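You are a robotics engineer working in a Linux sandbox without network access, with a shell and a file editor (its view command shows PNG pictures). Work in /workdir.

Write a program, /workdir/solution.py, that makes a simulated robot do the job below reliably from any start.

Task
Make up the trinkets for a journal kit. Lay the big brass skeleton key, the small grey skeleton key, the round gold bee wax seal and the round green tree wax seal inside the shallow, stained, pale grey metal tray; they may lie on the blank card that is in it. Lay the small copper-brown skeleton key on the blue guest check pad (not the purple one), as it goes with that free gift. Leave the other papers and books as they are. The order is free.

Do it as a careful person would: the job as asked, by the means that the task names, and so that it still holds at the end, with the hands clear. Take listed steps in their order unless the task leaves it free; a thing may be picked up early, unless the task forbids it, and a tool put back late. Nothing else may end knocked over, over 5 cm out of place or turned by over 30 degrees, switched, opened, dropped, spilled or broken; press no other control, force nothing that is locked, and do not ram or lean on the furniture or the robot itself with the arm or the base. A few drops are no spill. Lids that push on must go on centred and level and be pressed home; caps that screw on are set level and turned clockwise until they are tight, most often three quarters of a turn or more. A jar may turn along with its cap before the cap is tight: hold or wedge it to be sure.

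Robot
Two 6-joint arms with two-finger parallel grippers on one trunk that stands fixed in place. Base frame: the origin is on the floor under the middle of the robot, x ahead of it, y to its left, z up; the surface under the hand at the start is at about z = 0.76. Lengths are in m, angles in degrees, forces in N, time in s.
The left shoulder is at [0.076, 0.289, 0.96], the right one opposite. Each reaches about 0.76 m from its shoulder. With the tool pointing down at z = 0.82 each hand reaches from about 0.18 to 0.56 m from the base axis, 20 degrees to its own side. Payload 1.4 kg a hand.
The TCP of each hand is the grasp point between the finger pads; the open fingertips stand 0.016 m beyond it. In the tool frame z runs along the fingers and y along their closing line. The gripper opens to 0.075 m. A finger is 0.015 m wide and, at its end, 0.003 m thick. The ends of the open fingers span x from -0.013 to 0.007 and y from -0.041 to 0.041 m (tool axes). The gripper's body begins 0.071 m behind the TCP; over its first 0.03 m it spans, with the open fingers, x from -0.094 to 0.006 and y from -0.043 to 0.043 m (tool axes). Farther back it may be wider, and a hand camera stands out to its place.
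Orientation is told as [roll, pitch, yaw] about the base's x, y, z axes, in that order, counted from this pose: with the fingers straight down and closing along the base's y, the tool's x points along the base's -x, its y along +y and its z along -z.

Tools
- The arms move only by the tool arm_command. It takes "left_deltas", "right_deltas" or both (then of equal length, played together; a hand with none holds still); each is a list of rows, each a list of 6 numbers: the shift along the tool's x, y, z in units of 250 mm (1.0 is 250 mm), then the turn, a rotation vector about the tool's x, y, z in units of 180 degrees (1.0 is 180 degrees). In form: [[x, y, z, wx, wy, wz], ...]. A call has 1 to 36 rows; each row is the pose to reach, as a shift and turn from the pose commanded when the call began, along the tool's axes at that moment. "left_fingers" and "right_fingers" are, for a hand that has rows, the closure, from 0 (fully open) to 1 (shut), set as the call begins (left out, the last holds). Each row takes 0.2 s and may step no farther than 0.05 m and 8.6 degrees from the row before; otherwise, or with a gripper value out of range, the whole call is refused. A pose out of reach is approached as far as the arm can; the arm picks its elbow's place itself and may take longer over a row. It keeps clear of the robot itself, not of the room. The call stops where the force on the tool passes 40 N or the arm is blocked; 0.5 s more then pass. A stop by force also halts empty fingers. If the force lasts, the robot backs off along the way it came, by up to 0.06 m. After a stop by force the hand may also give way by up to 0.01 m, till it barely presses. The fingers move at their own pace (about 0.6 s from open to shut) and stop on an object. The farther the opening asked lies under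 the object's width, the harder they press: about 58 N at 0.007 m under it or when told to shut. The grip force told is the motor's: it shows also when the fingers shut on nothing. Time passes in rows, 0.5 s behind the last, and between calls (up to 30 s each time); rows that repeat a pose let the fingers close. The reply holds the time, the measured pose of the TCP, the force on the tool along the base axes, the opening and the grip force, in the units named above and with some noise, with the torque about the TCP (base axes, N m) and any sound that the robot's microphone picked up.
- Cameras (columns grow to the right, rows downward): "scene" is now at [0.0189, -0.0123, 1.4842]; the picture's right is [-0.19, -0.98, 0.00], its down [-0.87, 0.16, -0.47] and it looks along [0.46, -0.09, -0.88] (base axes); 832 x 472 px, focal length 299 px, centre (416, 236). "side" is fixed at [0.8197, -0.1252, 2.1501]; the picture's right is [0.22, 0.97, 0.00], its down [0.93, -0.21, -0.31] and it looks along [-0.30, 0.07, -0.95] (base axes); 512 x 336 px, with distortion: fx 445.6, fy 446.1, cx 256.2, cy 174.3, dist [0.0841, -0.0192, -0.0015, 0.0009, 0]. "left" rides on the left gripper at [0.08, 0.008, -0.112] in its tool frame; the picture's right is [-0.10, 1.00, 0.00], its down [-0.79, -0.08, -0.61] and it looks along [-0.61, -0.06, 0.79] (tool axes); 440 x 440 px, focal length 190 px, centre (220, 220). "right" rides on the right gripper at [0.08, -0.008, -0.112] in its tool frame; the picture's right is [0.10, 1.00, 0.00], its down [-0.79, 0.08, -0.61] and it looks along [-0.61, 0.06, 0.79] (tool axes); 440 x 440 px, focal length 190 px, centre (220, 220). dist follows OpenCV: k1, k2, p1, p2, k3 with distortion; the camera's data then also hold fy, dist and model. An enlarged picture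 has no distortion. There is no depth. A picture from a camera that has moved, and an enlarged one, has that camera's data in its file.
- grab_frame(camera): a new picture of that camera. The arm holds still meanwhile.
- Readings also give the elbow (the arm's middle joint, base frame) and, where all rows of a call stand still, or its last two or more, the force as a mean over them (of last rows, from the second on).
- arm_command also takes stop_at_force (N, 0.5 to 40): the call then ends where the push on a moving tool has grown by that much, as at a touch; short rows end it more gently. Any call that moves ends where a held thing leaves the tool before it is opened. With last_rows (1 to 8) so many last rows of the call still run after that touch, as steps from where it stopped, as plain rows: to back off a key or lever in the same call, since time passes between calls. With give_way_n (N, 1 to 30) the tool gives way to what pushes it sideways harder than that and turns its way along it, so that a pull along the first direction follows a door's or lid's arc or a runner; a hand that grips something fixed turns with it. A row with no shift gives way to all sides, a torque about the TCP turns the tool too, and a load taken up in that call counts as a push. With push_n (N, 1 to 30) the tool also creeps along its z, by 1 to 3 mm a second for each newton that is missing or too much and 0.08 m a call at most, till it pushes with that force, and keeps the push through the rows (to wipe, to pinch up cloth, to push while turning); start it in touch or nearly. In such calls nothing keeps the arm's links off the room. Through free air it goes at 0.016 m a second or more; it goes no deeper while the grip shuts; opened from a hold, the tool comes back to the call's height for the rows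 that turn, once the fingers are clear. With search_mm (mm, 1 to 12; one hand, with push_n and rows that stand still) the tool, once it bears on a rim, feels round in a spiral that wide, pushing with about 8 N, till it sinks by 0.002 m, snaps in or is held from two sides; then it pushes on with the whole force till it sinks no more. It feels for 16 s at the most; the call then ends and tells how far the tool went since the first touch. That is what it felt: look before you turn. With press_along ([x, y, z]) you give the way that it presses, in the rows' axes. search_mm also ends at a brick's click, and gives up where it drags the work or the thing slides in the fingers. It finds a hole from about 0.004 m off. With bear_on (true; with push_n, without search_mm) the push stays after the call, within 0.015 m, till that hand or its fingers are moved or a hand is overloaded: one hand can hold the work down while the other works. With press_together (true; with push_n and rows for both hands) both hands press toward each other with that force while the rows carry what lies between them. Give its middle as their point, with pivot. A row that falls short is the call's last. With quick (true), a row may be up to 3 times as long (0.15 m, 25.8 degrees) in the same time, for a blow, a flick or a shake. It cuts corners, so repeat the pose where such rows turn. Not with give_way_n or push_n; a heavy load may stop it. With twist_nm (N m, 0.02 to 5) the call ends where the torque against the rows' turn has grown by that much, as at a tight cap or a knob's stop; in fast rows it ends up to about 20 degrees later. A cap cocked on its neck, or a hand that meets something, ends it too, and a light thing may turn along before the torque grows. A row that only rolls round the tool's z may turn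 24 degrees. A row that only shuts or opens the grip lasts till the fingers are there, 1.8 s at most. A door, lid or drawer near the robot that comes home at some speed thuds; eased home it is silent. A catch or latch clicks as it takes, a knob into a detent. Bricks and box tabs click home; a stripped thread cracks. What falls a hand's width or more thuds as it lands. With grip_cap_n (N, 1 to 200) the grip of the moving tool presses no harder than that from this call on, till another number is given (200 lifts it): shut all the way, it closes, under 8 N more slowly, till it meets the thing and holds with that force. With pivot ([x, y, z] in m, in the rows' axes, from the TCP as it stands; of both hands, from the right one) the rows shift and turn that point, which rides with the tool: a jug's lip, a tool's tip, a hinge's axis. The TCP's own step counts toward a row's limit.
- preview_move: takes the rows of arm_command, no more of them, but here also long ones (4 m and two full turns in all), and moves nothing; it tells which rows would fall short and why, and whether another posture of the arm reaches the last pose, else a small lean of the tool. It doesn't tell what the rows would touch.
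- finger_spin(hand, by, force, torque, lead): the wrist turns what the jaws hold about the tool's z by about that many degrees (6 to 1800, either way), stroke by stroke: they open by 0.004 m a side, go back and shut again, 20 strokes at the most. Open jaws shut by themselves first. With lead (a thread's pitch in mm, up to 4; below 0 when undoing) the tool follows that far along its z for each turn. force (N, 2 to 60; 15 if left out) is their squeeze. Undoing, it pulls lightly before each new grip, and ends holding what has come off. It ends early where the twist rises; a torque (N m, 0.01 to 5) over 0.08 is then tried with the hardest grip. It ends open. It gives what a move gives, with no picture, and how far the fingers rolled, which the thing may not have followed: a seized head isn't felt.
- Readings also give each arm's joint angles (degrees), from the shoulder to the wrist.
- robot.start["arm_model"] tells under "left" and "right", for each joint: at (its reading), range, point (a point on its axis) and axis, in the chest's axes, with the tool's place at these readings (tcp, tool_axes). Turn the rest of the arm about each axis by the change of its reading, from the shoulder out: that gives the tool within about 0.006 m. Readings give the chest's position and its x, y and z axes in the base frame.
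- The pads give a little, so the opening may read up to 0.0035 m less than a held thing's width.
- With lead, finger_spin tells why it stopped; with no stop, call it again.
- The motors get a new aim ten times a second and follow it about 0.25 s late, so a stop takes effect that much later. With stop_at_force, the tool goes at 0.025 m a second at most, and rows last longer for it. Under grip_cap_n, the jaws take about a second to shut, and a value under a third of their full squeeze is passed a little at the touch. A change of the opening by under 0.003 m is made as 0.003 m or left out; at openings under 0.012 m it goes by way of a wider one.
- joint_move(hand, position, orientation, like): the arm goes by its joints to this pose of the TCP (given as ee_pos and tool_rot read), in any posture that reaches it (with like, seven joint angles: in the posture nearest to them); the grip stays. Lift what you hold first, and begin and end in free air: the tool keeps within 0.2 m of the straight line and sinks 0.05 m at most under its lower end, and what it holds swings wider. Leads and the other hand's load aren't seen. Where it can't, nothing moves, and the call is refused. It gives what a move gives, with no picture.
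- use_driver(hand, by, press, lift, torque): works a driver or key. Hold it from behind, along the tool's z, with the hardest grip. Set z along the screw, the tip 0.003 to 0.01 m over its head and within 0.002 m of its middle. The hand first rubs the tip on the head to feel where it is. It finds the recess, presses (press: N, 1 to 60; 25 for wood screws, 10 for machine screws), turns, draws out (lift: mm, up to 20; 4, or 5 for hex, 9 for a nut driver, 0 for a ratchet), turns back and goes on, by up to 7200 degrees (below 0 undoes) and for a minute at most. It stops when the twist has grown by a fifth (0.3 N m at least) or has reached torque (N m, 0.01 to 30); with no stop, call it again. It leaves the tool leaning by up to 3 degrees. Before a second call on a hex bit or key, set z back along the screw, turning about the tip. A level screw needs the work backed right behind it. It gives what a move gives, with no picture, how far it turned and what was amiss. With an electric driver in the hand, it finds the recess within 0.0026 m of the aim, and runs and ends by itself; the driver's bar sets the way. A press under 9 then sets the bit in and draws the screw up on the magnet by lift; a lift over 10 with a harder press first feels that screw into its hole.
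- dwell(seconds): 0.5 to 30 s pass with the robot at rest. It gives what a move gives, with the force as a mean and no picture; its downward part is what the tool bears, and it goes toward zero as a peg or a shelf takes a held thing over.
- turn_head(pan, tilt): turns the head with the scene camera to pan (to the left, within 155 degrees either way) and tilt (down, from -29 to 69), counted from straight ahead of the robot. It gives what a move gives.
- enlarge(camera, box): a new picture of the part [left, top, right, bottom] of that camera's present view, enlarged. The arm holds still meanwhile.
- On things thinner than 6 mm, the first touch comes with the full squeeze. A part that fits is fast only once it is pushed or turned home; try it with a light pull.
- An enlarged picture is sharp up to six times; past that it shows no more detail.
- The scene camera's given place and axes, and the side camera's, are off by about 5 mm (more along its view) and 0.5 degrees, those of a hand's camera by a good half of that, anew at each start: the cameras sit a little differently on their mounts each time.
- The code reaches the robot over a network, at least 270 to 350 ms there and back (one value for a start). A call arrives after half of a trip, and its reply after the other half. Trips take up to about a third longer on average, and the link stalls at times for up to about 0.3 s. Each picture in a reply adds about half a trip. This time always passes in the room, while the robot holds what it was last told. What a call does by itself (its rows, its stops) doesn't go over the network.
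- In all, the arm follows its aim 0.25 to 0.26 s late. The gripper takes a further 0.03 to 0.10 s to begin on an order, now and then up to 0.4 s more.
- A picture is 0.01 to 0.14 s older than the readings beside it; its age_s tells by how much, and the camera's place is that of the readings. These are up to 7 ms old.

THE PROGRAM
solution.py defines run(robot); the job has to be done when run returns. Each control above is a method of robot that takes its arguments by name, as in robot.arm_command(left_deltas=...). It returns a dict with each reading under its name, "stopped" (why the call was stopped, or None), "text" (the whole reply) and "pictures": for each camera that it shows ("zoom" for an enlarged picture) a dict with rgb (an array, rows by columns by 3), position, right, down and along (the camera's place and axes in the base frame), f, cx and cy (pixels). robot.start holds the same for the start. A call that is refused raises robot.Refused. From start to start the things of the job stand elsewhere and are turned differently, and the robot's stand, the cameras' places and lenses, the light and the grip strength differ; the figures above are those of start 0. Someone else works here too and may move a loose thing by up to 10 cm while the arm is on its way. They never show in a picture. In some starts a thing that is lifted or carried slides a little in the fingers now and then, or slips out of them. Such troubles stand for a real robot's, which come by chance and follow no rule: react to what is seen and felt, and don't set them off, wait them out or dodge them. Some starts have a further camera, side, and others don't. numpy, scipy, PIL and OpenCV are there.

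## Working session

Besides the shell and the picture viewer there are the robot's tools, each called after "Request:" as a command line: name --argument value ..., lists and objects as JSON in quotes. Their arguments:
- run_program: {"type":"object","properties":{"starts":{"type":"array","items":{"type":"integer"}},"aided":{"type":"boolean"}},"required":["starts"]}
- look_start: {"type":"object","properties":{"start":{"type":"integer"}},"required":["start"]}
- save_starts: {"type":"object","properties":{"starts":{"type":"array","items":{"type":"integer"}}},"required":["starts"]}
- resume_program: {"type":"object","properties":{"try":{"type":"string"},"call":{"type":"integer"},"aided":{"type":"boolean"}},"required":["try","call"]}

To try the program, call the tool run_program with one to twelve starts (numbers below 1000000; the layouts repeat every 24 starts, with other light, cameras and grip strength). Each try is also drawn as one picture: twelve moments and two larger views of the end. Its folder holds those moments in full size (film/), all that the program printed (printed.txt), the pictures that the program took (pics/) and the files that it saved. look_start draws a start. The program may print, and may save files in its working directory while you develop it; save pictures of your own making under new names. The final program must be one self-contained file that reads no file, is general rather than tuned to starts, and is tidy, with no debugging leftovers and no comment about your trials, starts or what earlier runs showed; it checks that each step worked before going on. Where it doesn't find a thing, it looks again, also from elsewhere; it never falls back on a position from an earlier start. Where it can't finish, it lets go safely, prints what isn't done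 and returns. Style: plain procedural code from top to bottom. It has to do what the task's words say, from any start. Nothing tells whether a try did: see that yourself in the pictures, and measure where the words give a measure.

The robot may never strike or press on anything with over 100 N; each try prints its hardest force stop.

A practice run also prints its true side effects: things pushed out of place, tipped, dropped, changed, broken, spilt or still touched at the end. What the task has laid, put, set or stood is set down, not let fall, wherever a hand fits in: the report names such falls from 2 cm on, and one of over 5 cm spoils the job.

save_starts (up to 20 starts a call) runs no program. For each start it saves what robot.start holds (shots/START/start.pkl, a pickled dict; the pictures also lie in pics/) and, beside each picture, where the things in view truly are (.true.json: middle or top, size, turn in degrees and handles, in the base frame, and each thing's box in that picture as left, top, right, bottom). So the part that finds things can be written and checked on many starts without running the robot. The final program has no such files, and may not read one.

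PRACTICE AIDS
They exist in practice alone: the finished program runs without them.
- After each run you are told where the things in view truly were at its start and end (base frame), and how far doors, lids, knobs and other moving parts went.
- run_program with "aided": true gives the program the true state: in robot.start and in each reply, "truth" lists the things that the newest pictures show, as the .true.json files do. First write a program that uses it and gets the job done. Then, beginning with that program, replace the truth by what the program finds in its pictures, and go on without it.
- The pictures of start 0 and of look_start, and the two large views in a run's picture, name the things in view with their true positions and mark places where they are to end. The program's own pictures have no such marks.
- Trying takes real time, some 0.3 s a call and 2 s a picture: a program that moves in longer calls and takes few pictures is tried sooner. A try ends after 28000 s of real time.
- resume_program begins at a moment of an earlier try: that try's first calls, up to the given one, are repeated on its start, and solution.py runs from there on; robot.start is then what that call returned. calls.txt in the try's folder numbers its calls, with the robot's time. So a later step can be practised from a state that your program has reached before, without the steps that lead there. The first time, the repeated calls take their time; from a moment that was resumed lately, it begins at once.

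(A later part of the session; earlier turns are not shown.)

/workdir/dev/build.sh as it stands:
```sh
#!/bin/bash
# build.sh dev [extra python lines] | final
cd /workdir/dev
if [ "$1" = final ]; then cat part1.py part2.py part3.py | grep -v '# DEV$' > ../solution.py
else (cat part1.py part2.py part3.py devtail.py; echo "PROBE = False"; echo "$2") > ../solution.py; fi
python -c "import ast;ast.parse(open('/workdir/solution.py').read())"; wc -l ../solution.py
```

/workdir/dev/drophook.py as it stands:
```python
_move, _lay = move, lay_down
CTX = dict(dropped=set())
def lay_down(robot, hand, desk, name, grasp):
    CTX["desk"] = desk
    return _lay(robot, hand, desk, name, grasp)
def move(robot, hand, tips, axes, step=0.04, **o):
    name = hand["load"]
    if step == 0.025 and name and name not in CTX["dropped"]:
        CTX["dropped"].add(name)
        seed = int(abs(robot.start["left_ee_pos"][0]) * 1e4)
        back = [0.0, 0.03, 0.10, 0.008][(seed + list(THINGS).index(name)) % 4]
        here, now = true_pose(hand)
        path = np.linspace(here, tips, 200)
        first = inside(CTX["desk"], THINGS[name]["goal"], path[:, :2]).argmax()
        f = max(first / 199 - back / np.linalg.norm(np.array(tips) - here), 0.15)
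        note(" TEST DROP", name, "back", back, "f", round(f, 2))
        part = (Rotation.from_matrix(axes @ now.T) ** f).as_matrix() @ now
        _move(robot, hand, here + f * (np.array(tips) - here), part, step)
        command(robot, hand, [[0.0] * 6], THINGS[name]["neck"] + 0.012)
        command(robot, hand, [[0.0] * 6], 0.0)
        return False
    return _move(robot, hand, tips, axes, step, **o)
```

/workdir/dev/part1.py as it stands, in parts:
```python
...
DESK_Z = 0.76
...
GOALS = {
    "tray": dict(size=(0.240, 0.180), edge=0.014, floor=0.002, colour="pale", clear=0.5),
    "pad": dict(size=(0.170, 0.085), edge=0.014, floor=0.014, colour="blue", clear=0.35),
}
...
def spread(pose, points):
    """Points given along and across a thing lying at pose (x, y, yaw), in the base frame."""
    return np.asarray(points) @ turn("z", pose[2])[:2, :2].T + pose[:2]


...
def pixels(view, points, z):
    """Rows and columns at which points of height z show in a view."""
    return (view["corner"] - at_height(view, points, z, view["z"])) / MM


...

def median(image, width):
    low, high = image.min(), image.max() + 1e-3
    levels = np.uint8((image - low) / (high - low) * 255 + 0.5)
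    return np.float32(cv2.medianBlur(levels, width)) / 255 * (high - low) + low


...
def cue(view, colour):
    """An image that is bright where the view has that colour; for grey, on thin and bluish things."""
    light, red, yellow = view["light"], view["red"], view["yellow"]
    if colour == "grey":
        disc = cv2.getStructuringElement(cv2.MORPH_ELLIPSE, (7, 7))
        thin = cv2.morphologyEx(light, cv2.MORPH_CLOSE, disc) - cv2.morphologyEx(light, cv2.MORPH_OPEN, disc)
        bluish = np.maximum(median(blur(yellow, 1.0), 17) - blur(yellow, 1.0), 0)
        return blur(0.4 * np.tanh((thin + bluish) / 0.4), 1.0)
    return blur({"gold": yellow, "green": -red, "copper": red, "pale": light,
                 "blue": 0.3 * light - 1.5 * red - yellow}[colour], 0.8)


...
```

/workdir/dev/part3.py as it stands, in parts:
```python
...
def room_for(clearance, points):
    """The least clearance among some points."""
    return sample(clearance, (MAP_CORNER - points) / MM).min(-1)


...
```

View /tmp/a.png

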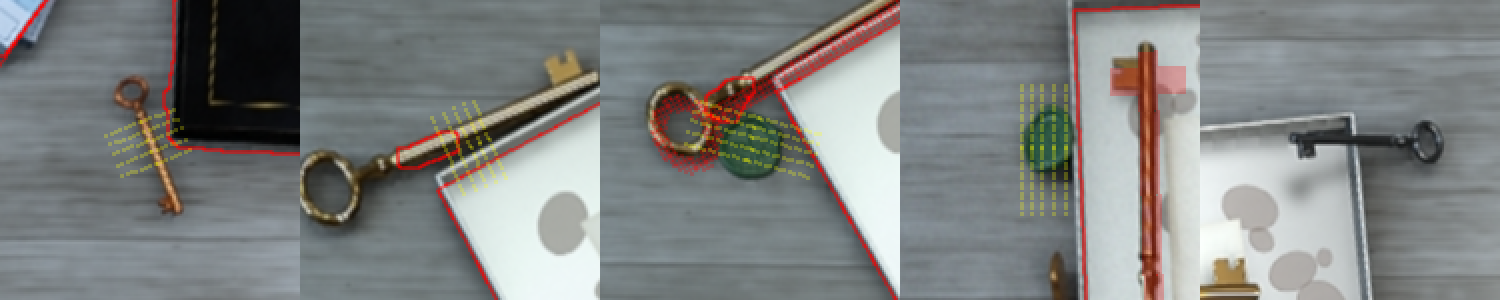

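```bash
cd /workdir/dev; ./build.sh dev "$(cat drophook.py)"; cat digest.sh
```

```text
1093 ../solution.py
#!/bin/bash
for d in "$@"; do echo "--- $d"; grep -E "==|DROP|shut|STOP|not |moved|grasp|SHIFT|missing \['|DRAW|drawn|tilted|Error|FAILED" $d/notes.txt | sed -e "s/'//g" -e 's/STOPPED.*held thing left.*/SLIP/' -e 's/STOPPED.*as was asked.*/fs/' -e 's/{yaw: \([^,]*\), along: \([^,]*\), pitch: \([^,]*\), opening: \([^,]*\), room: \([^}]*\)}/\1,\2,\3 r\5/' -e 's/\(shut [0-9.]*\) .*/\1/' -e 's/TEST DROP.*back/DROP/' -e 's/done \[[^]]*\]//' -e 's/survey missing/miss/' -e 's/look FAILED/lf/' | cut -c1-100 | awk '{if($2=="==")printf "\n"; else $1=""; printf "%s|",$0}' | sed -e 's/  */ /g' -e 's/\.0\([, ]\)/\1/g'; echo; done
```

Request:
run_program --starts '[2,10,8,11,4]' --aided true

```text
start 2: the program ran to its end; ended at 584 s after 329 calls; force stops 0; side effects: none; picture: runs/014_start2/film.png
truly, at the start (base frame, m): brass skeleton key middle [0.481, 0.231, 0.765], turned -95.0 degrees; dyeing tray top [0.365, -0.026, 0.762], turned -152.0 degrees; bee wax seal middle [0.318, 0.254, 0.762], turned -178.0 degrees; tree wax seal middle [0.267, 0.249, 0.762], turned 67.0 degrees; small skeleton key middle [0.425, -0.239, 0.763], turned 106.0 degrees; small skeleton key middle [0.254, -0.232, 0.762], turned -137.0 degrees; guest check pad middle [0.63, -0.247, 0.771], turned -126.0 degrees; dyeing tray middle [0.365, -0.026, 0.767], turned -152.0 degrees; blank dyeing card middle [0.365, -0.026, 0.762], turned -149.0 degrees; sleigh envelope middle [0.604, -0.024, 0.765], turned -113.0 degrees; top check of the blue pad middle [0.625, -0.244, 0.774], turned to -0.0 degrees (shut 0.0, open 170.0); top check of the purple pad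 middle [0.633, -0.243, 0.767], turned to -0.0 degrees (shut 0.0, open 170.0); guest check pad middle [0.638, -0.245, 0.764], turned -115.0 degrees; teddy bear envelope middle [0.643, -0.032, 0.765], turned -113.0 degrees; black album cover middle [0.576, -0.381, 0.771], turned to -0.0 degrees (shut 0.0, open 178.0); black album middle [0.576, -0.384, 0.766], turned 88.0 degrees
truly, at the end (base frame, m): brass skeleton key middle [0.367, -0.001, 0.768], turned -150.0 degrees; dyeing tray top [0.366, -0.024, 0.762], turned -153.0 degrees; bee wax seal middle [0.411, -0.039, 0.764], turned -127.0 degrees; tree wax seal middle [0.259, -0.02, 0.764], turned 170.0 degrees; small skeleton key middle [0.344, -0.094, 0.765], turned -159.0 degrees; small skeleton key middle [0.612, -0.228, 0.776], turned -71.0 degrees; guest check pad middle [0.63, -0.247, 0.771], turned -126.0 degrees
truly, parts that move: top check of the blue pad turns from 0 (shut) to 170 (open) degrees: -0 at the start, -0 to -0 on the way, -0 at the end; top check of the purple pad turns from 0 (shut) to 170 (open) degrees: -0 at the start, -0 to -0 on the way, -0 at the end; black album cover turns from 0 (shut) to 178 (open) degrees: -0 at the start, -0 to -0 on the way, -0 at the end; red diamond book cover turns from 0 (shut) to 178 (open) degrees: -0 at the start, -0 to -0 on the way, -0 at the end
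Done: both seals and two keys lie in the tray, and the copper key lies on the blue pad.
calls 330 cpu 117 attempts 13

start 10: the program ran to its end; ended at 575 s after 320 calls; force stops 0; side effects: none; picture: runs/014_start10/film.png
truly, at the start (base frame, m): brass skeleton key middle [0.481, 0.152, 0.765], turned 90.0 degrees; dyeing tray top [0.305, -0.102, 0.762], turned -85.0 degrees; bee wax seal middle [0.311, 0.055, 0.762], turned 176.0 degrees; tree wax seal middle [0.282, 0.177, 0.762], turned 131.0 degrees; small skeleton key middle [0.414, -0.321, 0.763], turned -77.0 degrees; small skeleton key middle [0.269, -0.266, 0.762], turned -159.0 degrees; guest check pad middle [0.63, -0.297, 0.771], turned -126.0 degrees; dyeing tray middle [0.305, -0.102, 0.767], turned -85.0 degrees; blank dyeing card middle [0.305, -0.102, 0.762], turned -82.0 degrees; top check of the blue pad middle [0.625, -0.294, 0.774], turned to -0.0 degrees (shut 0.0, open 170.0); black album cover middle [0.576, -0.431, 0.771], turned to -0.0 degrees (shut 0.0, open 178.0); top check of the purple pad middle [0.633, -0.293, 0.767], turned to -0.0 degrees (shut 0.0, open 170.0); black album middle [0.576, -0.434, 0.766], turned 88.0 degrees; guest check pad middle [0.638, -0.295, 0.764], turned -115.0 degrees; sleigh envelope middle [0.604, -0.074, 0.765], turned -113.0 degrees; teddy bear envelope middle [0.643, -0.082, 0.765], turned -113.0 degrees
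truly, at the end (base frame, m): brass skeleton key middle [0.323, -0.085, 0.768], turned 92.0 degrees; dyeing tray top [0.305, -0.102, 0.762], turned -85.0 degrees; bee wax seal middle [0.262, -0.057, 0.764], turned -165.0 degrees; tree wax seal middle [0.27, -0.107, 0.764], turned 120.0 degrees; small skeleton key middle [0.374, -0.168, 0.765], turned -88.0 degrees; small skeleton key middle [0.611, -0.287, 0.776], turned 130.0 degrees; guest check pad middle [0.63, -0.297, 0.771], turned -126.0 degrees
truly, parts that move: top check of the blue pad turns from 0 (shut) to 170 (open) degrees: -0 at the start, -0 to -0 on the way, -0 at the end; black album cover turns from 0 (shut) to 178 (open) degrees: -0 at the start, -0 to -0 on the way, -0 at the end; top check of the purple pad turns from 0 (shut) to 170 (open) degrees: -0 at the start, -0 to -0 on the way, -0 at the end; red diamond book cover turns from 0 (shut) to 178 (open) degrees: -0 at the start, -0 to -0 on the way, -0 at the end
Done: both seals and two keys lie in the tray, and the copper key lies on the blue pad.
calls 321 cpu 123 attempts 13

start 8: the program ran to its end; ended at 523 s after 312 calls; force stops 0; side effects: none; picture: runs/014_start8/film.png
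truly, at the start (base frame, m): brass skeleton key middle [0.429, 0.236, 0.765], turned -42.0 degrees; dyeing tray top [0.368, -0.018, 0.762], turned 107.0 degrees; bee wax seal middle [0.302, 0.247, 0.762], turned 20.0 degrees; tree wax seal middle [0.459, 0.344, 0.762], turned 56.0 degrees; small skeleton key middle [0.361, -0.269, 0.763], turned 27.0 degrees; small skeleton key middle [0.27, -0.277, 0.762], turned 79.0 degrees; guest check pad middle [0.63, -0.247, 0.771], turned -126.0 degrees; dyeing tray middle [0.368, -0.018, 0.767], turned 107.0 degrees; blank dyeing card middle [0.368, -0.018, 0.762], turned 110.0 degrees; sleigh envelope middle [0.604, -0.024, 0.765], turned -113.0 degrees; top check of the blue pad middle [0.625, -0.244, 0.774], turned to -0.0 degrees (shut 0.0, open 170.0); teddy bear envelope middle [0.643, -0.032, 0.765], turned -113.0 degrees; top check of the purple pad middle [0.633, -0.243, 0.767], turned to -0.0 degrees (shut 0.0, open 170.0); guest check pad middle [0.638, -0.245, 0.764], turned -115.0 degrees; grey receipt card middle [0.624, 0.063, 0.768], turned -92.0 degrees; black album cover middle [0.576, -0.381, 0.771], turned to -0.0 degrees (shut 0.0, open 178.0)
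truly, at the end (base frame, m): brass skeleton key middle [0.374, 0.006, 0.768], turned -76.0 degrees; dyeing tray top [0.368, -0.019, 0.762], turned 107.0 degrees; bee wax seal middle [0.315, 0.017, 0.764], turned 57.0 degrees; tree wax seal middle [0.33, -0.033, 0.764], turned 43.0 degrees; small skeleton key middle [0.365, -0.114, 0.765], turned 17.0 degrees; small skeleton key middle [0.603, -0.223, 0.776], turned 108.0 degrees; guest check pad middle [0.63, -0.247, 0.771], turned -126.0 degrees
truly, parts that move: top check of the blue pad turns from 0 (shut) to 170 (open) degrees: -0 at the start, -0 to -0 on the way, -0 at the end; top check of the purple pad turns from 0 (shut) to 170 (open) degrees: -0 at the start, -0 to -0 on the way, -0 at the end; black album cover turns from 0 (shut) to 178 (open) degrees: -0 at the start, -0 to -0 on the way, -0 at the end; red diamond book cover turns from 0 (shut) to 178 (open) degrees: -0 at the start, -0 to -0 on the way, -0 at the end
Done: both seals and two keys lie in the tray, and the copper key lies on the blue pad.
calls 313 cpu 99 attempts 12

start 11: the program ran to its end; ended at 489 s after 302 calls; force stops 0; side effects: tree wax seal was let fall 2 cm into its place; picture: runs/014_start11/film.png
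truly, at the start (base frame, m): brass skeleton key middle [0.449, 0.298, 0.765], turned -46.0 degrees; dyeing tray top [0.349, -0.069, 0.762], turned 173.0 degrees; bee wax seal middle [0.346, 0.172, 0.762], turned -24.0 degrees; tree wax seal middle [0.258, 0.117, 0.762], turned -167.0 degrees; small skeleton key middle [0.428, -0.261, 0.763], turned -66.0 degrees; small skeleton key middle [0.314, -0.24, 0.762], turned 177.0 degrees; guest check pad middle [0.63, -0.297, 0.771], turned -126.0 degrees; dyeing tray middle [0.349, -0.069, 0.767], turned 173.0 degrees; blank dyeing card middle [0.349, -0.069, 0.762], turned 176.0 degrees; top check of the blue pad middle [0.625, -0.294, 0.774], turned to -0.0 degrees (shut 0.0, open 170.0); sleigh envelope middle [0.604, -0.074, 0.765], turned -113.0 degrees; top check of the purple pad middle [0.633, -0.293, 0.767], turned to -0.0 degrees (shut 0.0, open 170.0); guest check pad middle [0.638, -0.295, 0.764], turned -115.0 degrees; black album cover middle [0.576, -0.431, 0.771], turned to -0.0 degrees (shut 0.0, open 178.0); black album middle [0.576, -0.434, 0.766], turned 88.0 degrees; teddy bear envelope middle [0.643, -0.082, 0.765], turned -113.0 degrees
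truly, at the end (base frame, m): brass skeleton key middle [0.36, -0.05, 0.768], turned -13.0 degrees; dyeing tray top [0.349, -0.069, 0.762], turned 173.0 degrees; bee wax seal middle [0.321, -0.105, 0.764], turned -59.0 degrees; tree wax seal middle [0.257, 0.007, 0.764], turned -156.0 degrees; small skeleton key middle [0.398, -0.143, 0.765], turned -7.0 degrees; small skeleton key middle [0.615, -0.287, 0.776], turned 127.0 degrees; guest check pad middle [0.63, -0.297, 0.771], turned -126.0 degrees
truly, parts that move: top check of the blue pad turns from 0 (shut) to 170 (open) degrees: -0 at the start, -0 to -0 on the way, -0 at the end; top check of the purple pad turns from 0 (shut) to 170 (open) degrees: -0 at the start, -0 to -0 on the way, -0 at the end; black album cover turns from 0 (shut) to 178 (open) degrees: -0 at the start, -0 to -0 on the way, -0 at the end; red diamond book cover turns from 0 (shut) to 178 (open) degrees: -0 at the start, -0 to -0 on the way, -0 at the end
Done: both seals and two keys lie in the tray, and the copper key lies on the blue pad.
calls 303 cpu 100 attempts 12

start 4: the program ran to its end; ended at 615 s after 358 calls; force stops 0; side effects: none; picture: runs/014_start4/film.png
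truly, at the start (base frame, m): brass skeleton key middle [0.405, 0.4, 0.765], turned 155.0 degrees; dyeing tray top [0.323, 0.031, 0.762], turned -24.0 degrees; bee wax seal middle [0.292, 0.26, 0.762], turned -36.0 degrees; tree wax seal middle [0.355, 0.218, 0.762], turned -81.0 degrees; small skeleton key middle [0.279, -0.191, 0.763], turned 164.0 degrees; small skeleton key middle [0.297, -0.283, 0.762], turned 109.0 degrees; guest check pad middle [0.58, -0.197, 0.771], turned -126.0 degrees; dyeing tray middle [0.323, 0.031, 0.767], turned -24.0 degrees; blank dyeing card middle [0.323, 0.031, 0.762], turned -21.0 degrees; sleigh envelope middle [0.554, 0.026, 0.765], turned -113.0 degrees; top check of the blue pad middle [0.575, -0.194, 0.774], turned to -0.0 degrees (shut 0.0, open 170.0); top check of the purple pad middle [0.583, -0.193, 0.767], turned to -0.0 degrees (shut 0.0, open 170.0); guest check pad middle [0.588, -0.195, 0.764], turned -115.0 degrees; teddy bear envelope middle [0.593, 0.018, 0.765], turned -113.0 degrees; black album cover middle [0.526, -0.331, 0.771], turned to -0.0 degrees (shut 0.0, open 178.0); black album middle [0.526, -0.334, 0.766], turned 88.0 degrees
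truly, at the end (base frame, m): brass skeleton key middle [0.321, -0.021, 0.767], turned 164.0 degrees; dyeing tray top [0.323, 0.031, 0.762], turned -24.0 degrees; bee wax seal middle [0.27, 0.083, 0.764], turned -35.0 degrees; tree wax seal middle [0.338, 0.038, 0.764], turned -87.0 degrees; small skeleton key middle [0.268, 0.031, 0.765], turned 148.0 degrees; small skeleton key middle [0.561, -0.18, 0.776], turned 116.0 degrees; guest check pad middle [0.58, -0.197, 0.771], turned -126.0 degrees
truly, parts that move: top check of the blue pad turns from 0 (shut) to 170 (open) degrees: -0 at the start, -0 to -0 on the way, -0 at the end; top check of the purple pad turns from 0 (shut) to 170 (open) degrees: -0 at the start, -0 to -0 on the way, -0 at the end; black album cover turns from 0 (shut) to 178 (open) degrees: -0 at the start, -0 to -0 on the way, -0 at the end; red diamond book cover turns from 0 (shut) to 178 (open) degrees: -0 at the start, -0 to -0 on the way, -0 at the end
Done: both seals and two keys lie in the tray, and the copper key lies on the blue pad.
calls 359 cpu 122 attempts 15
```

```bash
cd /workdir/dev; ./digest.sh ../runs/014_start* | cut -c1-210
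```

```text
--- ../runs/014_start10

[11] == brass key 0 [482.5 148.9 91. ]| grasp 180,-0.003,0 r0.055| shut 0.0073| DROP 0.03 f 0.47|
[34] == brass key 1 [402.3 39.8 91.8]| grasp 180,0.013,0 r0.01| shut 0.0073|
[63] == bee seal 0 [313.5 53.2 0. ]| grasp 285,0,0 r0.012| shut 0.0304| DROP 0.1 f 0.15|
[86] == bee seal 1 [312.8 36.2 -0. ]| grasp 345,0,0 r0.001| DRAW [0. 1.] h 3.1| drawn [ 1.9 27.7 0.1]|
[105] == bee seal 2 [313.2 61.8 -0. ]| grasp 255,0,0 r0.016| shut 0.0313|
[132] == tree seal 0 [284.5 174.8 0. ]| grasp 330,0,0 r0.04| shut 0.0302| DROP 0.008 f 0.53|
[157] == tree seal 1 [283.3 31.3 -0. ]| grasp 345,0,0 r0.0| DRAW [0. 1.] h 3.3| drawn [ 0.7 26.2 0.6]|
[176] == tree seal 2 [285.3 54.8 -0. ]| grasp 255,0,0 r0.012| shut 0.0304|
[203] == grey key 0 [ 416.9 -318.2 283.7]| grasp 0,-0.002,0 r0.073| shut 0.0034| DROP 0 f 0.65|
[226] == grey key 1 [ 394.2 -213.3 274.6]| grasp 0,0.016,0 r0.008| tilted grey key 0.0| tilted grey key 0.0| not seen|
[237] == grey key 2 [ 394.2 -213.2 274.5]| grasp 0,0.016,0 r0.008| tilted grey key 0.0| tilted grey key 0.0| not seen, blind| shut 0.0036|
[267] == copper key 0 [ 274.1 -264.2 201.8]| grasp 180,-0.001,0 r0.016| shut 0.0023| DROP 0.03 f 0.68|
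[291] == copper key 1 [ 509.1 -282.4 159.6]| grasp 180,0.006,0 r0.015| shut 0.0023|
--- ../runs/014_start11

[11] == brass key 0 [439.2 296. 314.9]| grasp 0,-0.003,0 r0.045| shut 0.0074| DROP 0.1 f 0.52|
[38] == brass key 1 [400.4 117.2 336.8]| grasp 0,-0.003,0 r0.043| shut 0.0074|
[64] == bee seal 0 [338.8 170.9 0. ]| grasp 330,0,0 r0.054| shut 0.0301| DROP 0.008 f 0.5|
[87] == bee seal 1 [328.4 39. -0. ]| grasp 330,0,0 r0.0| DRAW [0.3 1. ] h 3.2| drawn [ 8.9 29.8 -0.2]|
[108] == bee seal 2 [334. 67.8 -0. ]| grasp 30,0,0 r0.013| shut 0.0316| fs|
[136] == tree seal 0 [252.8 116.5 -0. ]| grasp 330,0,0 r0.017| shut 0.0304| SLIP|
[156] == tree seal 1 [250.8 124.3 -0. ]| grasp 330,0,0 r0.015| shut 0.0304| DROP 0 f 0.41|
[179] == tree seal 2 [253.8 19.2 0. ]| grasp 0,0,0 r0.0| fs| DRAW [-0. -1.] h 3.6| drawn [ 0.1 -36. 4. ]|
[201] == grey key 0 [ 422.1 -255.7 294.8]| grasp 0,-0.002,0 r0.059| shut 0.0034| DROP 0.03 f 0.37|
[224] == grey key 1 [ 401.6 -195.8 322.1]| grasp 0,0.007,0 r0.015| shut 0.0034|
[251] == copper key 0 [ 310.9 -235.1 177.7]| grasp 180,-0.001,0 r0.062| shut 0.0025| DROP 0.1 f 0.42|
[275] == copper key 1 [ 436.6 -258.2 158.2]| grasp 180,-0.001,0 r0.07| shut 0.0025| fs|
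--- ../runs/014_start2

[11] == brass key 0 [476.4 236.7 264.8]| grasp 0,-0.003,0 r0.039| shut 0.0072| DROP 0.03 f 0.43| SLIP|
[37] == brass key 1 [449.4 203.7 261.5]| grasp 180,-0.003,0 r0.032| shut 0.0074|
[63] == bee seal 0 [314.6 257.6 0. ]| grasp 345,0,0 r0.026| shut 0.0302| DROP 0.1 f 0.26|
[86] == bee seal 1 [343.4 184. -0. ]| grasp 345,0,0 r0.062| shut 0.0302|
[113] == tree seal 0 [262.7 252.7 0. ]| grasp 345,0,0 r0.031| shut 0.0319| DROP 0.008 f 0.58|
[137] == tree seal 1 [322.7 75.3 -0. ]| grasp 345,0,0 r0.0| fs| DRAW [-0.5 0.9] h 11.7|
[157] == tree seal 2 [321.7 76.5 0. ]| grasp 225,0,0 r0.0| fs| DRAW [-0.5 0.9] h 11.7|
[176] == tree seal 3 [321.8 77.3 0. ]| grasp 0,0,0 r0.001| DRAW [-0.5 0.9] h 2.7| drawn [-10.8 18.7 -0.3]|
[195] == grey key 0 [ 420.3 -230.9 106.5]| grasp 180,-0.002,0 r0.084| shut 0.0032| DROP 0 f 0.73|
[221] == grey key 1 [362.6 -99. 188.1]| grasp 180,0.016,0 r0.007| shut 0.0038|
[248] == copper key 0 [ 251.2 -221.8 223.8]| grasp 180,-0.001,0 r0.017| shut 0.0023| DROP 0.03 f 0.71|
[272] == copper key 1 [ 496.4 -217.2 288.8]| grasp 180,-0.001,0 r0.015| shut 0.0023| fs|
[303] == tree seal 4 [308.8 96. 0. ]| grasp 285,0,0 r0.013| shut 0.0302|
--- ../runs/014_start4

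[11] == brass key 0 [406.8 393.2 155.1]| grasp 180,-0.003,0 r0.105| moved [-64.1 35. 0.9]|
[22] == brass key 1 [344.7 427.7 155.1]| grasp 180,-0.003,0 r0.139| shut 0.0074| DROP 0.1 f 0.53|
[45] == brass key 2 [334.3 239.5 155.7]| grasp 180,-0.003,0 r0.0| fs| DRAW [-0.9 -0.5] h 3.9| drawn [-32.6 -19.9 2.7]|
[63] == brass key 3 [308.9 237.9 172.1]| grasp 180,-0.003,0 r0.001| DRAW [-0.5 -0.9] h 0.1| drawn [-18.3 -31.8 1.1]|
[80] == bee seal 0 [295.4 263.1 0. ]| grasp 270,0,0 r0.013| shut 0.0304| DROP 0.008 f 0.57|
[103] == bee seal 1 [285.4 160.6 0. ]| grasp 330,0,0 r0.0| fs| DRAW [0.5 0.9] h 8.6| drawn [19.2 33.8 -3.8]|
[123] == bee seal 2 [285.3 162.8 -0. ]| grasp 60,0,0 r0.004| shut 0.0307| lf|
[151] == tree seal 0 [354.2 200.3 -0. ]| grasp 270,0,0 r0.007| shut 0.0301| DROP 0 f 0.52|
[175] == tree seal 1 [350.5 130.8 0. ]| grasp 345,0,0 r0.0| fs| DRAW [0.5 0.9] h 9.7| drawn [19.5 33.9 -0.9]|
[194] == tree seal 2 [350.2 133.7 -0. ]| grasp 60,0,0 r0.004| shut 0.0301|
[222] == grey key 0 [ 283.5 -186.3 164.3]| grasp 180,-0.002,0 r0.035| shut 0.0034| DROP 0.03 f 0.5|
[247] == grey key 1 [279.6 -76.4 158.9]| grasp 180,-0.002,0 r0.012| shut 0.0034|
[275] == copper key 0 [ 301.6 -278. 110.3]| grasp 180,-0.001,0 r0.12| shut 0.0025| DROP 0.1 f 0.46|
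[300] == copper key 1 [ 410.2 -240.4 106.4]| grasp 0,-0.001,0 r0.028| shut 0.0025|
[330] == brass key 4 [291.3 226.7 184.3]| grasp 180,-0.003,-8 r0.034| shut 0.0074|
--- ../runs/014_start8

[11] == brass key 0 [427.3 234.4 318.2]| grasp 0,-0.003,0 r0.046| shut 0.0072| DROP 0.008 f 0.47|
[34] == brass key 1 [419. 126. 304.2]| grasp 0,-0.035,0 r0.014| shut 0.0071|
[70] == bee seal 0 [300.7 244.6 -0. ]| grasp 345,0,0 r0.067| shut 0.0301| DROP 0 f 0.74|
[94] == bee seal 1 [308. 101.1 -0. ]| grasp 345,0,0 r0.0| DRAW [-0.3 1. ] h 4.2| drawn [-2.7 21.7 -0. ]|
[113] == bee seal 2 [307.7 127.1 -0. ]| grasp 285,0,0 r0.02| fs| shut 0.0316|
[138] == tree seal 0 [456.3 341.3 0. ]| grasp 0,0,0 r0.096| shut 0.0315| DROP 0.03 f 0.55|
[161] == tree seal 1 [385.5 145.3 -0. ]| grasp 285,0,0 r0.014| shut 0.0304|
[188] == grey key 0 [ 360.2 -269.3 27.4]| grasp 0,-0.002,0 r0.061| shut 0.0032| DROP 0.1 f 0.19|
[211] == grey key 1 [ 367.2 -239.2 27.4]| grasp 0,-0.002,0 r0.069| shut 0.0032|
[237] == copper key 0 [ 271.3 -278.5 79.8]| grasp 0,-0.001,0 r0.031| shut 0.0024| DROP 0.008 f 0.8|
[260] == copper key 1 [ 532. -237.9 101.1]| grasp 180,-0.001,0 r0.0| DRAW [-1. -0.3] h 4.4| drawn [-27.5 -5.4 0.2]|
[282] == copper key 2 [ 497.3 -241.5 99.7]| grasp 0,-0.001,0 r0.022| shut 0.0024|
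```

```bash
cd /workdir/dev; ./build.sh final; python -m pyflakes ../solution.py 2>&1 | head; awk 'length>112{print FILENAME": "FNR": "length": "$0}' ../solution.py; grep -nE "note\(|LOG|SCORES|DEV|truth|pickle|open\(" ../solution.py; python - <<'EOF'
import ast,re
src=open('/workdir/solution.py').read();t=ast.parse(src)
names=[n.name for n in t.body if isinstance(n,ast.FunctionDef)]
for n in t.body:
    if isinstance(n,ast.Assign):
        for x in ast.walk(n.targets[0]):
            if isinstance(x,ast.Name): names.append(x.id)
for n in names:
    if len(re.findall(r'\b'+n+r'\b',src))<2: print('unused',n)
for f in ast.walk(t):
    if isinstance(f,ast.FunctionDef):
        st={x.id for x in ast.walk(f) if isinstance(x,ast.Name) and isinstance(x.ctx,ast.Store)}|{a.arg for a in f.args.args}
        ld={x.id for x in ast.walk(f) if isinstance(x,ast.Name) and isinstance(x.ctx,ast.Load)}
        if st-ld-{'_'}: print(f.name,st-ld-{'_'})
EOF
```

```text
1013 ../solution.py
python3.13: No module named pyflakes
../solution.py: 293: 117:     rim = [np.int32(pixels(view, ends, DESK_Z + z)[:, ::-1] + 0.5) for z in np.linspace(0, GOALS["tray"]["edge"], 5)]
../solution.py: 303: 120:     return cv2.morphologyEx(np.uint8(other), cv2.MORPH_OPEN, cv2.getStructuringElement(cv2.MORPH_ELLIPSE, (17, 17))) > 0
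../solution.py: 796: 116:     middles = spread(desk["poses"][goal], np.mgrid[-half[0]:half[0]:0.006, -half[1]:half[1]:0.006].reshape(2, -1).T)
../solution.py: 903: 115:     way = max(ways, key=lambda way: sum(room_for(clearance, front + way * far) for far in np.arange(1, 7) * 0.005))
```

```bash
cd /workdir/dev; python - <<'EOF'
s=open('part1.py').read()
s=s.replace('''    rim = [np.int32(pixels(view, ends, DESK_Z + z)[:, ::-1] + 0.5) for z in np.linspace(0, GOALS["tray"]["edge"], 5)]
''','''    levels = DESK_Z + np.linspace(0, GOALS["tray"]["edge"], 5)
    rim = [np.int32(pixels(view, ends, z)[:, ::-1] + 0.5) for z in levels]
''')
s=s.replace('''    return cv2.morphologyEx(np.uint8(other), cv2.MORPH_OPEN, cv2.getStructuringElement(cv2.MORPH_ELLIPSE, (17, 17))) > 0
''','''    return cv2.morphologyEx(np.uint8(other), cv2.MORPH_OPEN, disc(17)) > 0
''')
s=s.replace('''        disc = cv2.getStructuringElement(cv2.MORPH_ELLIPSE, (7, 7))
        thin = cv2.morphologyEx(light, cv2.MORPH_CLOSE, disc) - cv2.morphologyEx(light, cv2.MORPH_OPEN, disc)
''','''        closed, opened = (cv2.morphologyEx(light, way, disc(7)) for way in (cv2.MORPH_CLOSE, cv2.MORPH_OPEN))
''').replace("np.tanh((thin + bluish) / 0.4)","np.tanh((closed - opened + bluish) / 0.4)")
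s=s.replace('''def median(image, width):''','''def disc(width):
    return cv2.getStructuringElement(cv2.MORPH_ELLIPSE, (width, width))


def median(image, width):''')
open('part1.py','w').write(s)
s=open('part3.py').read()
s=s.replace('''    middles = spread(desk["poses"][goal], np.mgrid[-half[0]:half[0]:0.006, -half[1]:half[1]:0.006].reshape(2, -1).T)
''','''    grid = np.mgrid[-half[0]:half[0]:0.006, -half[1]:half[1]:0.006]
    middles = spread(desk["poses"][goal], grid.reshape(2, -1).T)
''')
s=s.replace('''    way = max(ways, key=lambda way: sum(room_for(clearance, front + way * far) for far in np.arange(1, 7) * 0.005))
''','''    steps = np.arange(1, 7) * 0.005
    way = max(ways, key=lambda way: sum(room_for(clearance, front + way * step) for step in steps))
''')
open('part3.py','w').write(s)
EOF
./build.sh dev
```

```text
1078 ../solution.py
```

Request:
run_program --starts '[1201,3603,5405,7206,9609,12000]'

```text
start 1201: the program ran to its end; ended at 264 s after 156 calls; force stops 0; side effects: none; picture: runs/015_start1201/film.png
truly, at the start (base frame, m): brass skeleton key middle [0.417, 0.231, 0.765], turned -92.0 degrees; dyeing tray top [0.28, -0.039, 0.762], turned -160.0 degrees; bee wax seal middle [0.276, 0.14, 0.762], turned -98.0 degrees; tree wax seal middle [0.246, 0.184, 0.762], turned -58.0 degrees; small skeleton key middle [0.409, -0.249, 0.763], turned -125.0 degrees; small skeleton key middle [0.374, -0.365, 0.762], turned 50.0 degrees; guest check pad middle [0.58, -0.247, 0.771], turned -126.0 degrees; dyeing tray middle [0.28, -0.039, 0.767], turned -160.0 degrees; blank dyeing card middle [0.28, -0.039, 0.762], turned -157.0 degrees; manila tag card middle [0.574, 0.116, 0.767], turned -80.0 degrees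; grey receipt card middle [0.574, 0.063, 0.768], turned -92.0 degrees; sleigh envelope middle [0.554, -0.024, 0.765], turned -113.0 degrees; top check of the blue pad middle [0.575, -0.244, 0.774], turned to -0.0 degrees (shut 0.0, open 170.0); top check of the purple pad middle [0.583, -0.243, 0.767], turned to -0.0 degrees (shut 0.0, open 170.0); postage stamp middle [0.606, 0.091, 0.77], turned -125.0 degrees; guest check pad middle [0.588, -0.245, 0.764], turned -115.0 degrees
truly, at the end (base frame, m): brass skeleton key middle [0.292, -0.035, 0.768], turned -131.0 degrees; dyeing tray top [0.28, -0.039, 0.762], turned -160.0 degrees; bee wax seal middle [0.35, -0.048, 0.764], turned -168.0 degrees; tree wax seal middle [0.249, -0.003, 0.764], turned 12.0 degrees; small skeleton key middle [0.317, -0.095, 0.765], turned -165.0 degrees; small skeleton key middle [0.564, -0.233, 0.776], turned -49.0 degrees; guest check pad middle [0.58, -0.247, 0.771], turned -126.0 degrees
truly, parts that move: top check of the blue pad turns from 0 (shut) to 170 (open) degrees: -0 at the start, -0 to -0 on the way, -0 at the end; top check of the purple pad turns from 0 (shut) to 170 (open) degrees: -0 at the start, -0 to -0 on the way, -0 at the end; red diamond book cover turns from 0 (shut) to 178 (open) degrees: -0 at the start, -0 to -0 on the way, -0 at the end; black album cover turns from 0 (shut) to 178 (open) degrees: -0 at the start, -0 to -0 on the way, -0 at the end
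Done: both seals and two keys lie in the tray, and the copper key lies on the blue pad.
calls 157 cpu 46 attempts 5

start 3603: the program ran to its end; ended at 251 s after 152 calls; force stops 0; side effects: none; picture: runs/015_start3603/film.png
truly, at the start (base frame, m): brass skeleton key middle [0.457, 0.311, 0.765], turned -96.0 degrees; dyeing tray top [0.362, 0.098, 0.762], turned 3.0 degrees; bee wax seal middle [0.325, 0.238, 0.762], turned 120.0 degrees; tree wax seal middle [0.401, 0.442, 0.762], turned -127.0 degrees; small skeleton key middle [0.415, -0.141, 0.763], turned -103.0 degrees; small skeleton key middle [0.267, -0.225, 0.762], turned 37.0 degrees; guest check pad middle [0.63, -0.197, 0.771], turned -126.0 degrees; dyeing tray middle [0.362, 0.098, 0.767], turned 3.0 degrees; blank dyeing card middle [0.362, 0.098, 0.762], turned 6.0 degrees; sleigh envelope middle [0.604, 0.026, 0.765], turned -113.0 degrees; teddy bear envelope middle [0.643, 0.018, 0.765], turned -113.0 degrees; grey receipt card middle [0.624, 0.113, 0.768], turned -92.0 degrees; top check of the blue pad middle [0.625, -0.194, 0.774], turned to -0.0 degrees (shut 0.0, open 170.0); top check of the purple pad middle [0.633, -0.193, 0.767], turned to -0.0 degrees (shut 0.0, open 170.0); guest check pad middle [0.638, -0.195, 0.764], turned -115.0 degrees; manila tag card middle [0.624, 0.166, 0.767], turned -80.0 degrees
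truly, at the end (base frame, m): brass skeleton key middle [0.375, 0.116, 0.768], turned -177.0 degrees; dyeing tray top [0.362, 0.098, 0.762], turned 3.0 degrees; bee wax seal middle [0.419, 0.054, 0.764], turned -171.0 degrees; tree wax seal middle [0.365, 0.059, 0.764], turned -138.0 degrees; small skeleton key middle [0.275, 0.062, 0.765], turned -83.0 degrees; small skeleton key middle [0.615, -0.187, 0.776], turned -52.0 degrees; guest check pad middle [0.631, -0.197, 0.771], turned -126.0 degrees
truly, parts that move: top check of the blue pad turns from 0 (shut) to 170 (open) degrees: -0 at the start, -0 to -0 on the way, -0 at the end; top check of the purple pad turns from 0 (shut) to 170 (open) degrees: -0 at the start, -0 to -0 on the way, -0 at the end; black album cover turns from 0 (shut) to 178 (open) degrees: -0 at the start, -0 to -0 on the way, -0 at the end; red diamond book cover turns from 0 (shut) to 178 (open) degrees: -0 at the start, -0 to -0 on the way, -0 at the end
Done: both seals and two keys lie in the tray, and the copper key lies on the blue pad.
calls 153 cpu 47 attempts 5

start 5405: the program ran to its end; ended at 285 s after 170 calls; force stops 0; side effects: none; picture: runs/015_start5405/film.png
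truly, at the start (base frame, m): brass skeleton key middle [0.455, 0.2, 0.765], turned 102.0 degrees; dyeing tray top [0.382, -0.054, 0.762], turned -61.0 degrees; bee wax seal middle [0.277, 0.19, 0.762], turned -33.0 degrees; tree wax seal middle [0.376, 0.214, 0.762], turned 92.0 degrees; small skeleton key middle [0.453, -0.265, 0.763], turned 70.0 degrees; small skeleton key middle [0.308, -0.252, 0.762], turned 39.0 degrees; guest check pad middle [0.63, -0.247, 0.771], turned -126.0 degrees; dyeing tray middle [0.382, -0.054, 0.767], turned -61.0 degrees; blank dyeing card middle [0.382, -0.054, 0.762], turned -58.0 degrees; sleigh envelope middle [0.604, -0.024, 0.765], turned -113.0 degrees; top check of the blue pad middle [0.625, -0.244, 0.774], turned to -0.0 degrees (shut 0.0, open 170.0); top check of the purple pad middle [0.633, -0.243, 0.767], turned to -0.0 degrees (shut 0.0, open 170.0); guest check pad middle [0.638, -0.245, 0.764], turned -115.0 degrees; black album cover middle [0.576, -0.381, 0.771], turned to -0.0 degrees (shut 0.0, open 178.0); teddy bear envelope middle [0.643, -0.032, 0.765], turned -113.0 degrees; black album middle [0.576, -0.384, 0.766], turned 88.0 degrees
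truly, at the end (base frame, m): brass skeleton key middle [0.365, -0.044, 0.768], turned 116.0 degrees; dyeing tray top [0.382, -0.054, 0.762], turned -61.0 degrees; bee wax seal middle [0.405, -0.007, 0.764], turned -63.0 degrees; tree wax seal middle [0.39, 0.046, 0.764], turned 3.0 degrees; small skeleton key middle [0.439, -0.125, 0.765], turned 32.0 degrees; small skeleton key middle [0.61, -0.234, 0.776], turned -49.0 degrees; guest check pad middle [0.63, -0.247, 0.771], turned -126.0 degrees
truly, parts that move: top check of the blue pad turns from 0 (shut) to 170 (open) degrees: -0 at the start, -0 to -0 on the way, -0 at the end; top check of the purple pad turns from 0 (shut) to 170 (open) degrees: -0 at the start, -0 to -0 on the way, -0 at the end; black album cover turns from 0 (shut) to 178 (open) degrees: -0 at the start, -0 to -0 on the way, -0 at the end; red diamond book cover turns from 0 (shut) to 178 (open) degrees: -0 at the start, -0 to -0 on the way, -0 at the end
Done: both seals and two keys lie in the tray, and the copper key lies on the blue pad.
calls 171 cpu 55 attempts 6

start 7206: the program ran to its end; ended at 310 s after 187 calls; force stops 0; side effects: none; picture: runs/015_start7206/film.png
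truly, at the start (base frame, m): brass skeleton key middle [0.464, 0.266, 0.765], turned 109.0 degrees; dyeing tray top [0.329, -0.09, 0.762], turned -21.0 degrees; bee wax seal middle [0.421, 0.143, 0.762], turned -38.0 degrees; tree wax seal middle [0.318, 0.288, 0.762], turned 171.0 degrees; small skeleton key middle [0.439, -0.354, 0.763], turned -130.0 degrees; small skeleton key middle [0.297, -0.269, 0.762], turned -41.0 degrees; guest check pad middle [0.63, -0.297, 0.771], turned -126.0 degrees; dyeing tray middle [0.329, -0.09, 0.767], turned -21.0 degrees; blank dyeing card middle [0.329, -0.09, 0.762], turned -18.0 degrees; top check of the blue pad middle [0.625, -0.294, 0.774], turned to -0.0 degrees (shut 0.0, open 170.0); sleigh envelope middle [0.604, -0.074, 0.765], turned -113.0 degrees; top check of the purple pad middle [0.633, -0.293, 0.767], turned to -0.0 degrees (shut 0.0, open 170.0); guest check pad middle [0.638, -0.295, 0.764], turned -115.0 degrees; black album cover middle [0.576, -0.431, 0.771], turned to -0.0 degrees (shut 0.0, open 178.0); black album middle [0.576, -0.434, 0.766], turned 88.0 degrees; teddy bear envelope middle [0.643, -0.082, 0.765], turned -113.0 degrees
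truly, at the end (base frame, m): brass skeleton key middle [0.337, -0.07, 0.768], turned 161.0 degrees; dyeing tray top [0.329, -0.09, 0.762], turned -21.0 degrees; bee wax seal middle [0.289, -0.111, 0.764], turned -38.0 degrees; tree wax seal middle [0.37, -0.145, 0.764], turned -140.0 degrees; small skeleton key middle [0.33, -0.097, 0.765], turned 151.0 degrees; small skeleton key middle [0.61, -0.28, 0.776], turned -50.0 degrees; guest check pad middle [0.63, -0.297, 0.771], turned -126.0 degrees
truly, parts that move: top check of the blue pad turns from 0 (shut) to 170 (open) degrees: -0 at the start, -0 to -0 on the way, -0 at the end; top check of the purple pad turns from 0 (shut) to 170 (open) degrees: -0 at the start, -0 to -0 on the way, -0 at the end; black album cover turns from 0 (shut) to 178 (open) degrees: -0 at the start, -0 to -0 on the way, -0 at the end; red diamond book cover turns from 0 (shut) to 178 (open) degrees: -0 at the start, -0 to -0 on the way, -0 at the end
Done: both seals and two keys lie in the tray, and the copper key lies on the blue pad.
calls 188 cpu 55 attempts 6

start 9609: the program ran to its end; ended at 252 s after 146 calls; force stops 0; side effects: none; picture: runs/015_start9609/film.png
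truly, at the start (base frame, m): brass skeleton key middle [0.402, 0.274, 0.765], turned -3.0 degrees; dyeing tray top [0.305, -0.071, 0.762], turned 92.0 degrees; bee wax seal middle [0.344, 0.142, 0.762], turned 92.0 degrees; tree wax seal middle [0.264, 0.093, 0.762], turned 177.0 degrees; small skeleton key middle [0.333, -0.353, 0.763], turned 98.0 degrees; small skeleton key middle [0.232, -0.352, 0.762], turned -61.0 degrees; guest check pad middle [0.58, -0.297, 0.771], turned -126.0 degrees; dyeing tray middle [0.305, -0.071, 0.767], turned 92.0 degrees; blank dyeing card middle [0.305, -0.071, 0.762], turned 95.0 degrees; top check of the blue pad middle [0.575, -0.294, 0.774], turned to -0.0 degrees (shut 0.0, open 170.0); top check of the purple pad middle [0.583, -0.293, 0.767], turned to -0.0 degrees (shut 0.0, open 170.0); red diamond book cover middle [0.654, 0.364, 0.794], turned to -0.0 degrees (shut 0.0, open 178.0); grey-green board middle [0.66, 0.374, 0.796], turned -86.0 degrees; guest check pad middle [0.588, -0.295, 0.764], turned -115.0 degrees; red diamond book middle [0.655, 0.367, 0.778], turned -92.0 degrees; sleigh envelope middle [0.554, -0.074, 0.765], turned -113.0 degrees
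truly, at the end (base frame, m): brass skeleton key middle [0.324, -0.055, 0.768], turned -83.0 degrees; dyeing tray top [0.305, -0.071, 0.762], turned 92.0 degrees; bee wax seal middle [0.272, -0.07, 0.764], turned 32.0 degrees; tree wax seal middle [0.265, -0.005, 0.764], turned -104.0 degrees; small skeleton key middle [0.278, -0.164, 0.765], turned -170.0 degrees; small skeleton key middle [0.564, -0.282, 0.776], turned -50.0 degrees; guest check pad middle [0.58, -0.297, 0.771], turned -126.0 degrees
truly, parts that move: top check of the blue pad turns from 0 (shut) to 170 (open) degrees: -0 at the start, -0 to -0 on the way, -0 at the end; top check of the purple pad turns from 0 (shut) to 170 (open) degrees: -0 at the start, -0 to -0 on the way, -0 at the end; red diamond book cover turns from 0 (shut) to 178 (open) degrees: -0 at the start, -0 to -0 on the way, -0 at the end; black album cover turns from 0 (shut) to 178 (open) degrees: -0 at the start, -0 to -0 on the way, -0 at the end
Done: both seals and two keys lie in the tray, and the copper key lies on the blue pad.
calls 147 cpu 47 attempts 5

start 12000: the program ran to its end; ended at 331 s after 185 calls; force stops 0; side effects: none; picture: runs/015_start12000/film.png
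truly, at the start (base frame, m): brass skeleton key middle [0.461, 0.235, 0.765], turned 64.0 degrees; dyeing tray top [0.345, -0.075, 0.762], turned -101.0 degrees; bee wax seal middle [0.329, 0.142, 0.762], turned -9.0 degrees; tree wax seal middle [0.241, 0.215, 0.762], turned 167.0 degrees; small skeleton key middle [0.455, -0.312, 0.763], turned -77.0 degrees; small skeleton key middle [0.297, -0.335, 0.762], turned -36.0 degrees; guest check pad middle [0.63, -0.297, 0.771], turned -126.0 degrees; dyeing tray middle [0.345, -0.075, 0.767], turned -101.0 degrees; blank dyeing card middle [0.345, -0.075, 0.762], turned -98.0 degrees; sleigh envelope middle [0.604, -0.074, 0.765], turned -113.0 degrees; top check of the blue pad middle [0.625, -0.294, 0.774], turned to -0.0 degrees (shut 0.0, open 170.0); top check of the purple pad middle [0.633, -0.293, 0.767], turned to -0.0 degrees (shut 0.0, open 170.0); guest check pad middle [0.638, -0.295, 0.764], turned -115.0 degrees; teddy bear envelope middle [0.643, -0.082, 0.765], turned -113.0 degrees; black album cover middle [0.576, -0.431, 0.771], turned to -0.0 degrees (shut 0.0, open 178.0); black album middle [0.576, -0.434, 0.766], turned 88.0 degrees
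truly, at the end (base frame, m): brass skeleton key middle [0.363, -0.059, 0.768], turned 54.0 degrees; dyeing tray top [0.345, -0.075, 0.762], turned -101.0 degrees; bee wax seal middle [0.333, -0.003, 0.764], turned 2.0 degrees; tree wax seal middle [0.308, -0.048, 0.764], turned 56.0 degrees; small skeleton key middle [0.382, -0.134, 0.765], turned -96.0 degrees; small skeleton key middle [0.617, -0.285, 0.776], turned -54.0 degrees; guest check pad middle [0.63, -0.297, 0.771], turned -126.0 degrees
truly, parts that move: top check of the blue pad turns from 0 (shut) to 170 (open) degrees: -0 at the start, -0 to -0 on the way, -0 at the end; top check of the purple pad turns from 0 (shut) to 170 (open) degrees: -0 at the start, -0 to -0 on the way, -0 at the end; black album cover turns from 0 (shut) to 178 (open) degrees: -0 at the start, -0 to -0 on the way, -0 at the end; red diamond book cover turns from 0 (shut) to 178 (open) degrees: -0 at the start, -0 to -0 on the way, -0 at the end
Done: both seals and two keys lie in the tray, and the copper key lies on the blue pad.
calls 186 cpu 63 attempts 7
```

```bash
cd /workdir/dev; ./digest.sh ../runs/015_start{5405,7206,12000} | cut -c1-210; for r in ../runs/015_*; do grep "low scores" $r/notes.txt | cut -c1-200; done; ls ../runs/015_start7206 ../runs/015_start7206/film; python -c "
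import cv2;print(cv2.imread('/workdir/runs/015_start7206/film.png').shape)"
```

```text
--- ../runs/015_start5405

[11] == brass key 0 [456.7 205.8 102.2]| grasp 180,-0.003,0 r0.045| shut 0.0071| SLIP|
[33] == brass key 1 [446.1 134.2 106.3]| grasp 180,-0.003,0 r0.025| shut 0.0071| fs|
[58] == bee seal 0 [278.7 196.9 -0. ]| grasp 330,0,0 r0.035| shut 0.0302|
[85] == tree seal 0 [377.5 221. -0. ]| grasp 345,0,0 r0.087| shut 0.0302|
[113] == grey key 0 [ 456.9 -256.4 71.4]| grasp 0,-0.002,0 r0.05| shut 0.0034|
[142] == copper key 0 [ 312. -245.1 40.3]| grasp 0,-0.001,0 r0.058| shut 0.0024| fs|
--- ../runs/015_start7206

[11] == brass key 0 [465.5 276.6 109.7]| grasp 180,-0.003,0 r0.079| shut 0.0072| SLIP|
[32] == brass key 1 [447.2 206.7 121.3]| grasp 180,-0.003,0 r0.015| shut 0.0072| fs|
[63] == bee seal 0 [422.5 153.3 -0. ]| grasp 345,0,0 r0.117| shut 0.0302| fs|
[97] == tree seal 0 [317.9 297.5 0. ]| grasp 0,0,0 r0.092| shut 0.0302| fs|
[128] == grey key 0 [ 447. -343.5 230. ]| grasp 180,-0.002,0 r0.036| shut 0.0032|
[155] == copper key 0 [ 300.6 -260.8 320.1]| grasp 0,-0.001,0 r0.057| shut 0.0025|
--- ../runs/015_start12000

[11] == brass key 0 [466.8 242.4 64. ]| grasp 0,-0.003,0 r0.078| shut 0.0073|
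[39] == bee seal 0 [334.7 151. 0. ]| grasp 330,0,0 r0.053| shut 0.0304|
[66] == tree seal 0 [248. 223.8 0. ]| grasp 0,0,0 r0.002| fs| DRAW [1. 0.] h 3.8| drawn [39.8 -1.5 3.8]|
[84] == tree seal 1 [251.9 224.6 0. ]| grasp 0,0,0 r0.018| shut 0.0301|
[111] == grey key 0 [ 458.5 -296.8 283.6]| grasp 0,-0.002,0 r0.051| moved [ 6.1 -50.6 0.4]|
[126] == grey key 1 [ 465.4 -350.4 283.1]| grasp 180,-0.002,0 r0.016| shut 0.0033|
[154] == copper key 0 [ 300.4 -320.6 325. ]| grasp 0,-0.001,0 r0.057| shut 0.0024|
[186] low scores [(118, 'grey key', 0.7), (159, 'copper key', 0.7)]
[157] low scores []
[153] low scores []
[171] low scores []
[188] low scores [(11, 'pad', 0.47)]
[147] low scores []
../runs/015_start7206:
calls.txt
film
film.png
log.pkl
notes.txt
pics
printed.txt
solution.py

../runs/015_start7206/film:
00_0s.png
01_26s.png
02_43s.png
03_68s.png
04_91s.png
05_106s.png
06_135s.png
07_160s.png
08_194s.png
09_240s.png
10_274s.png
11_310s.png
(1000, 1280, 3)
```

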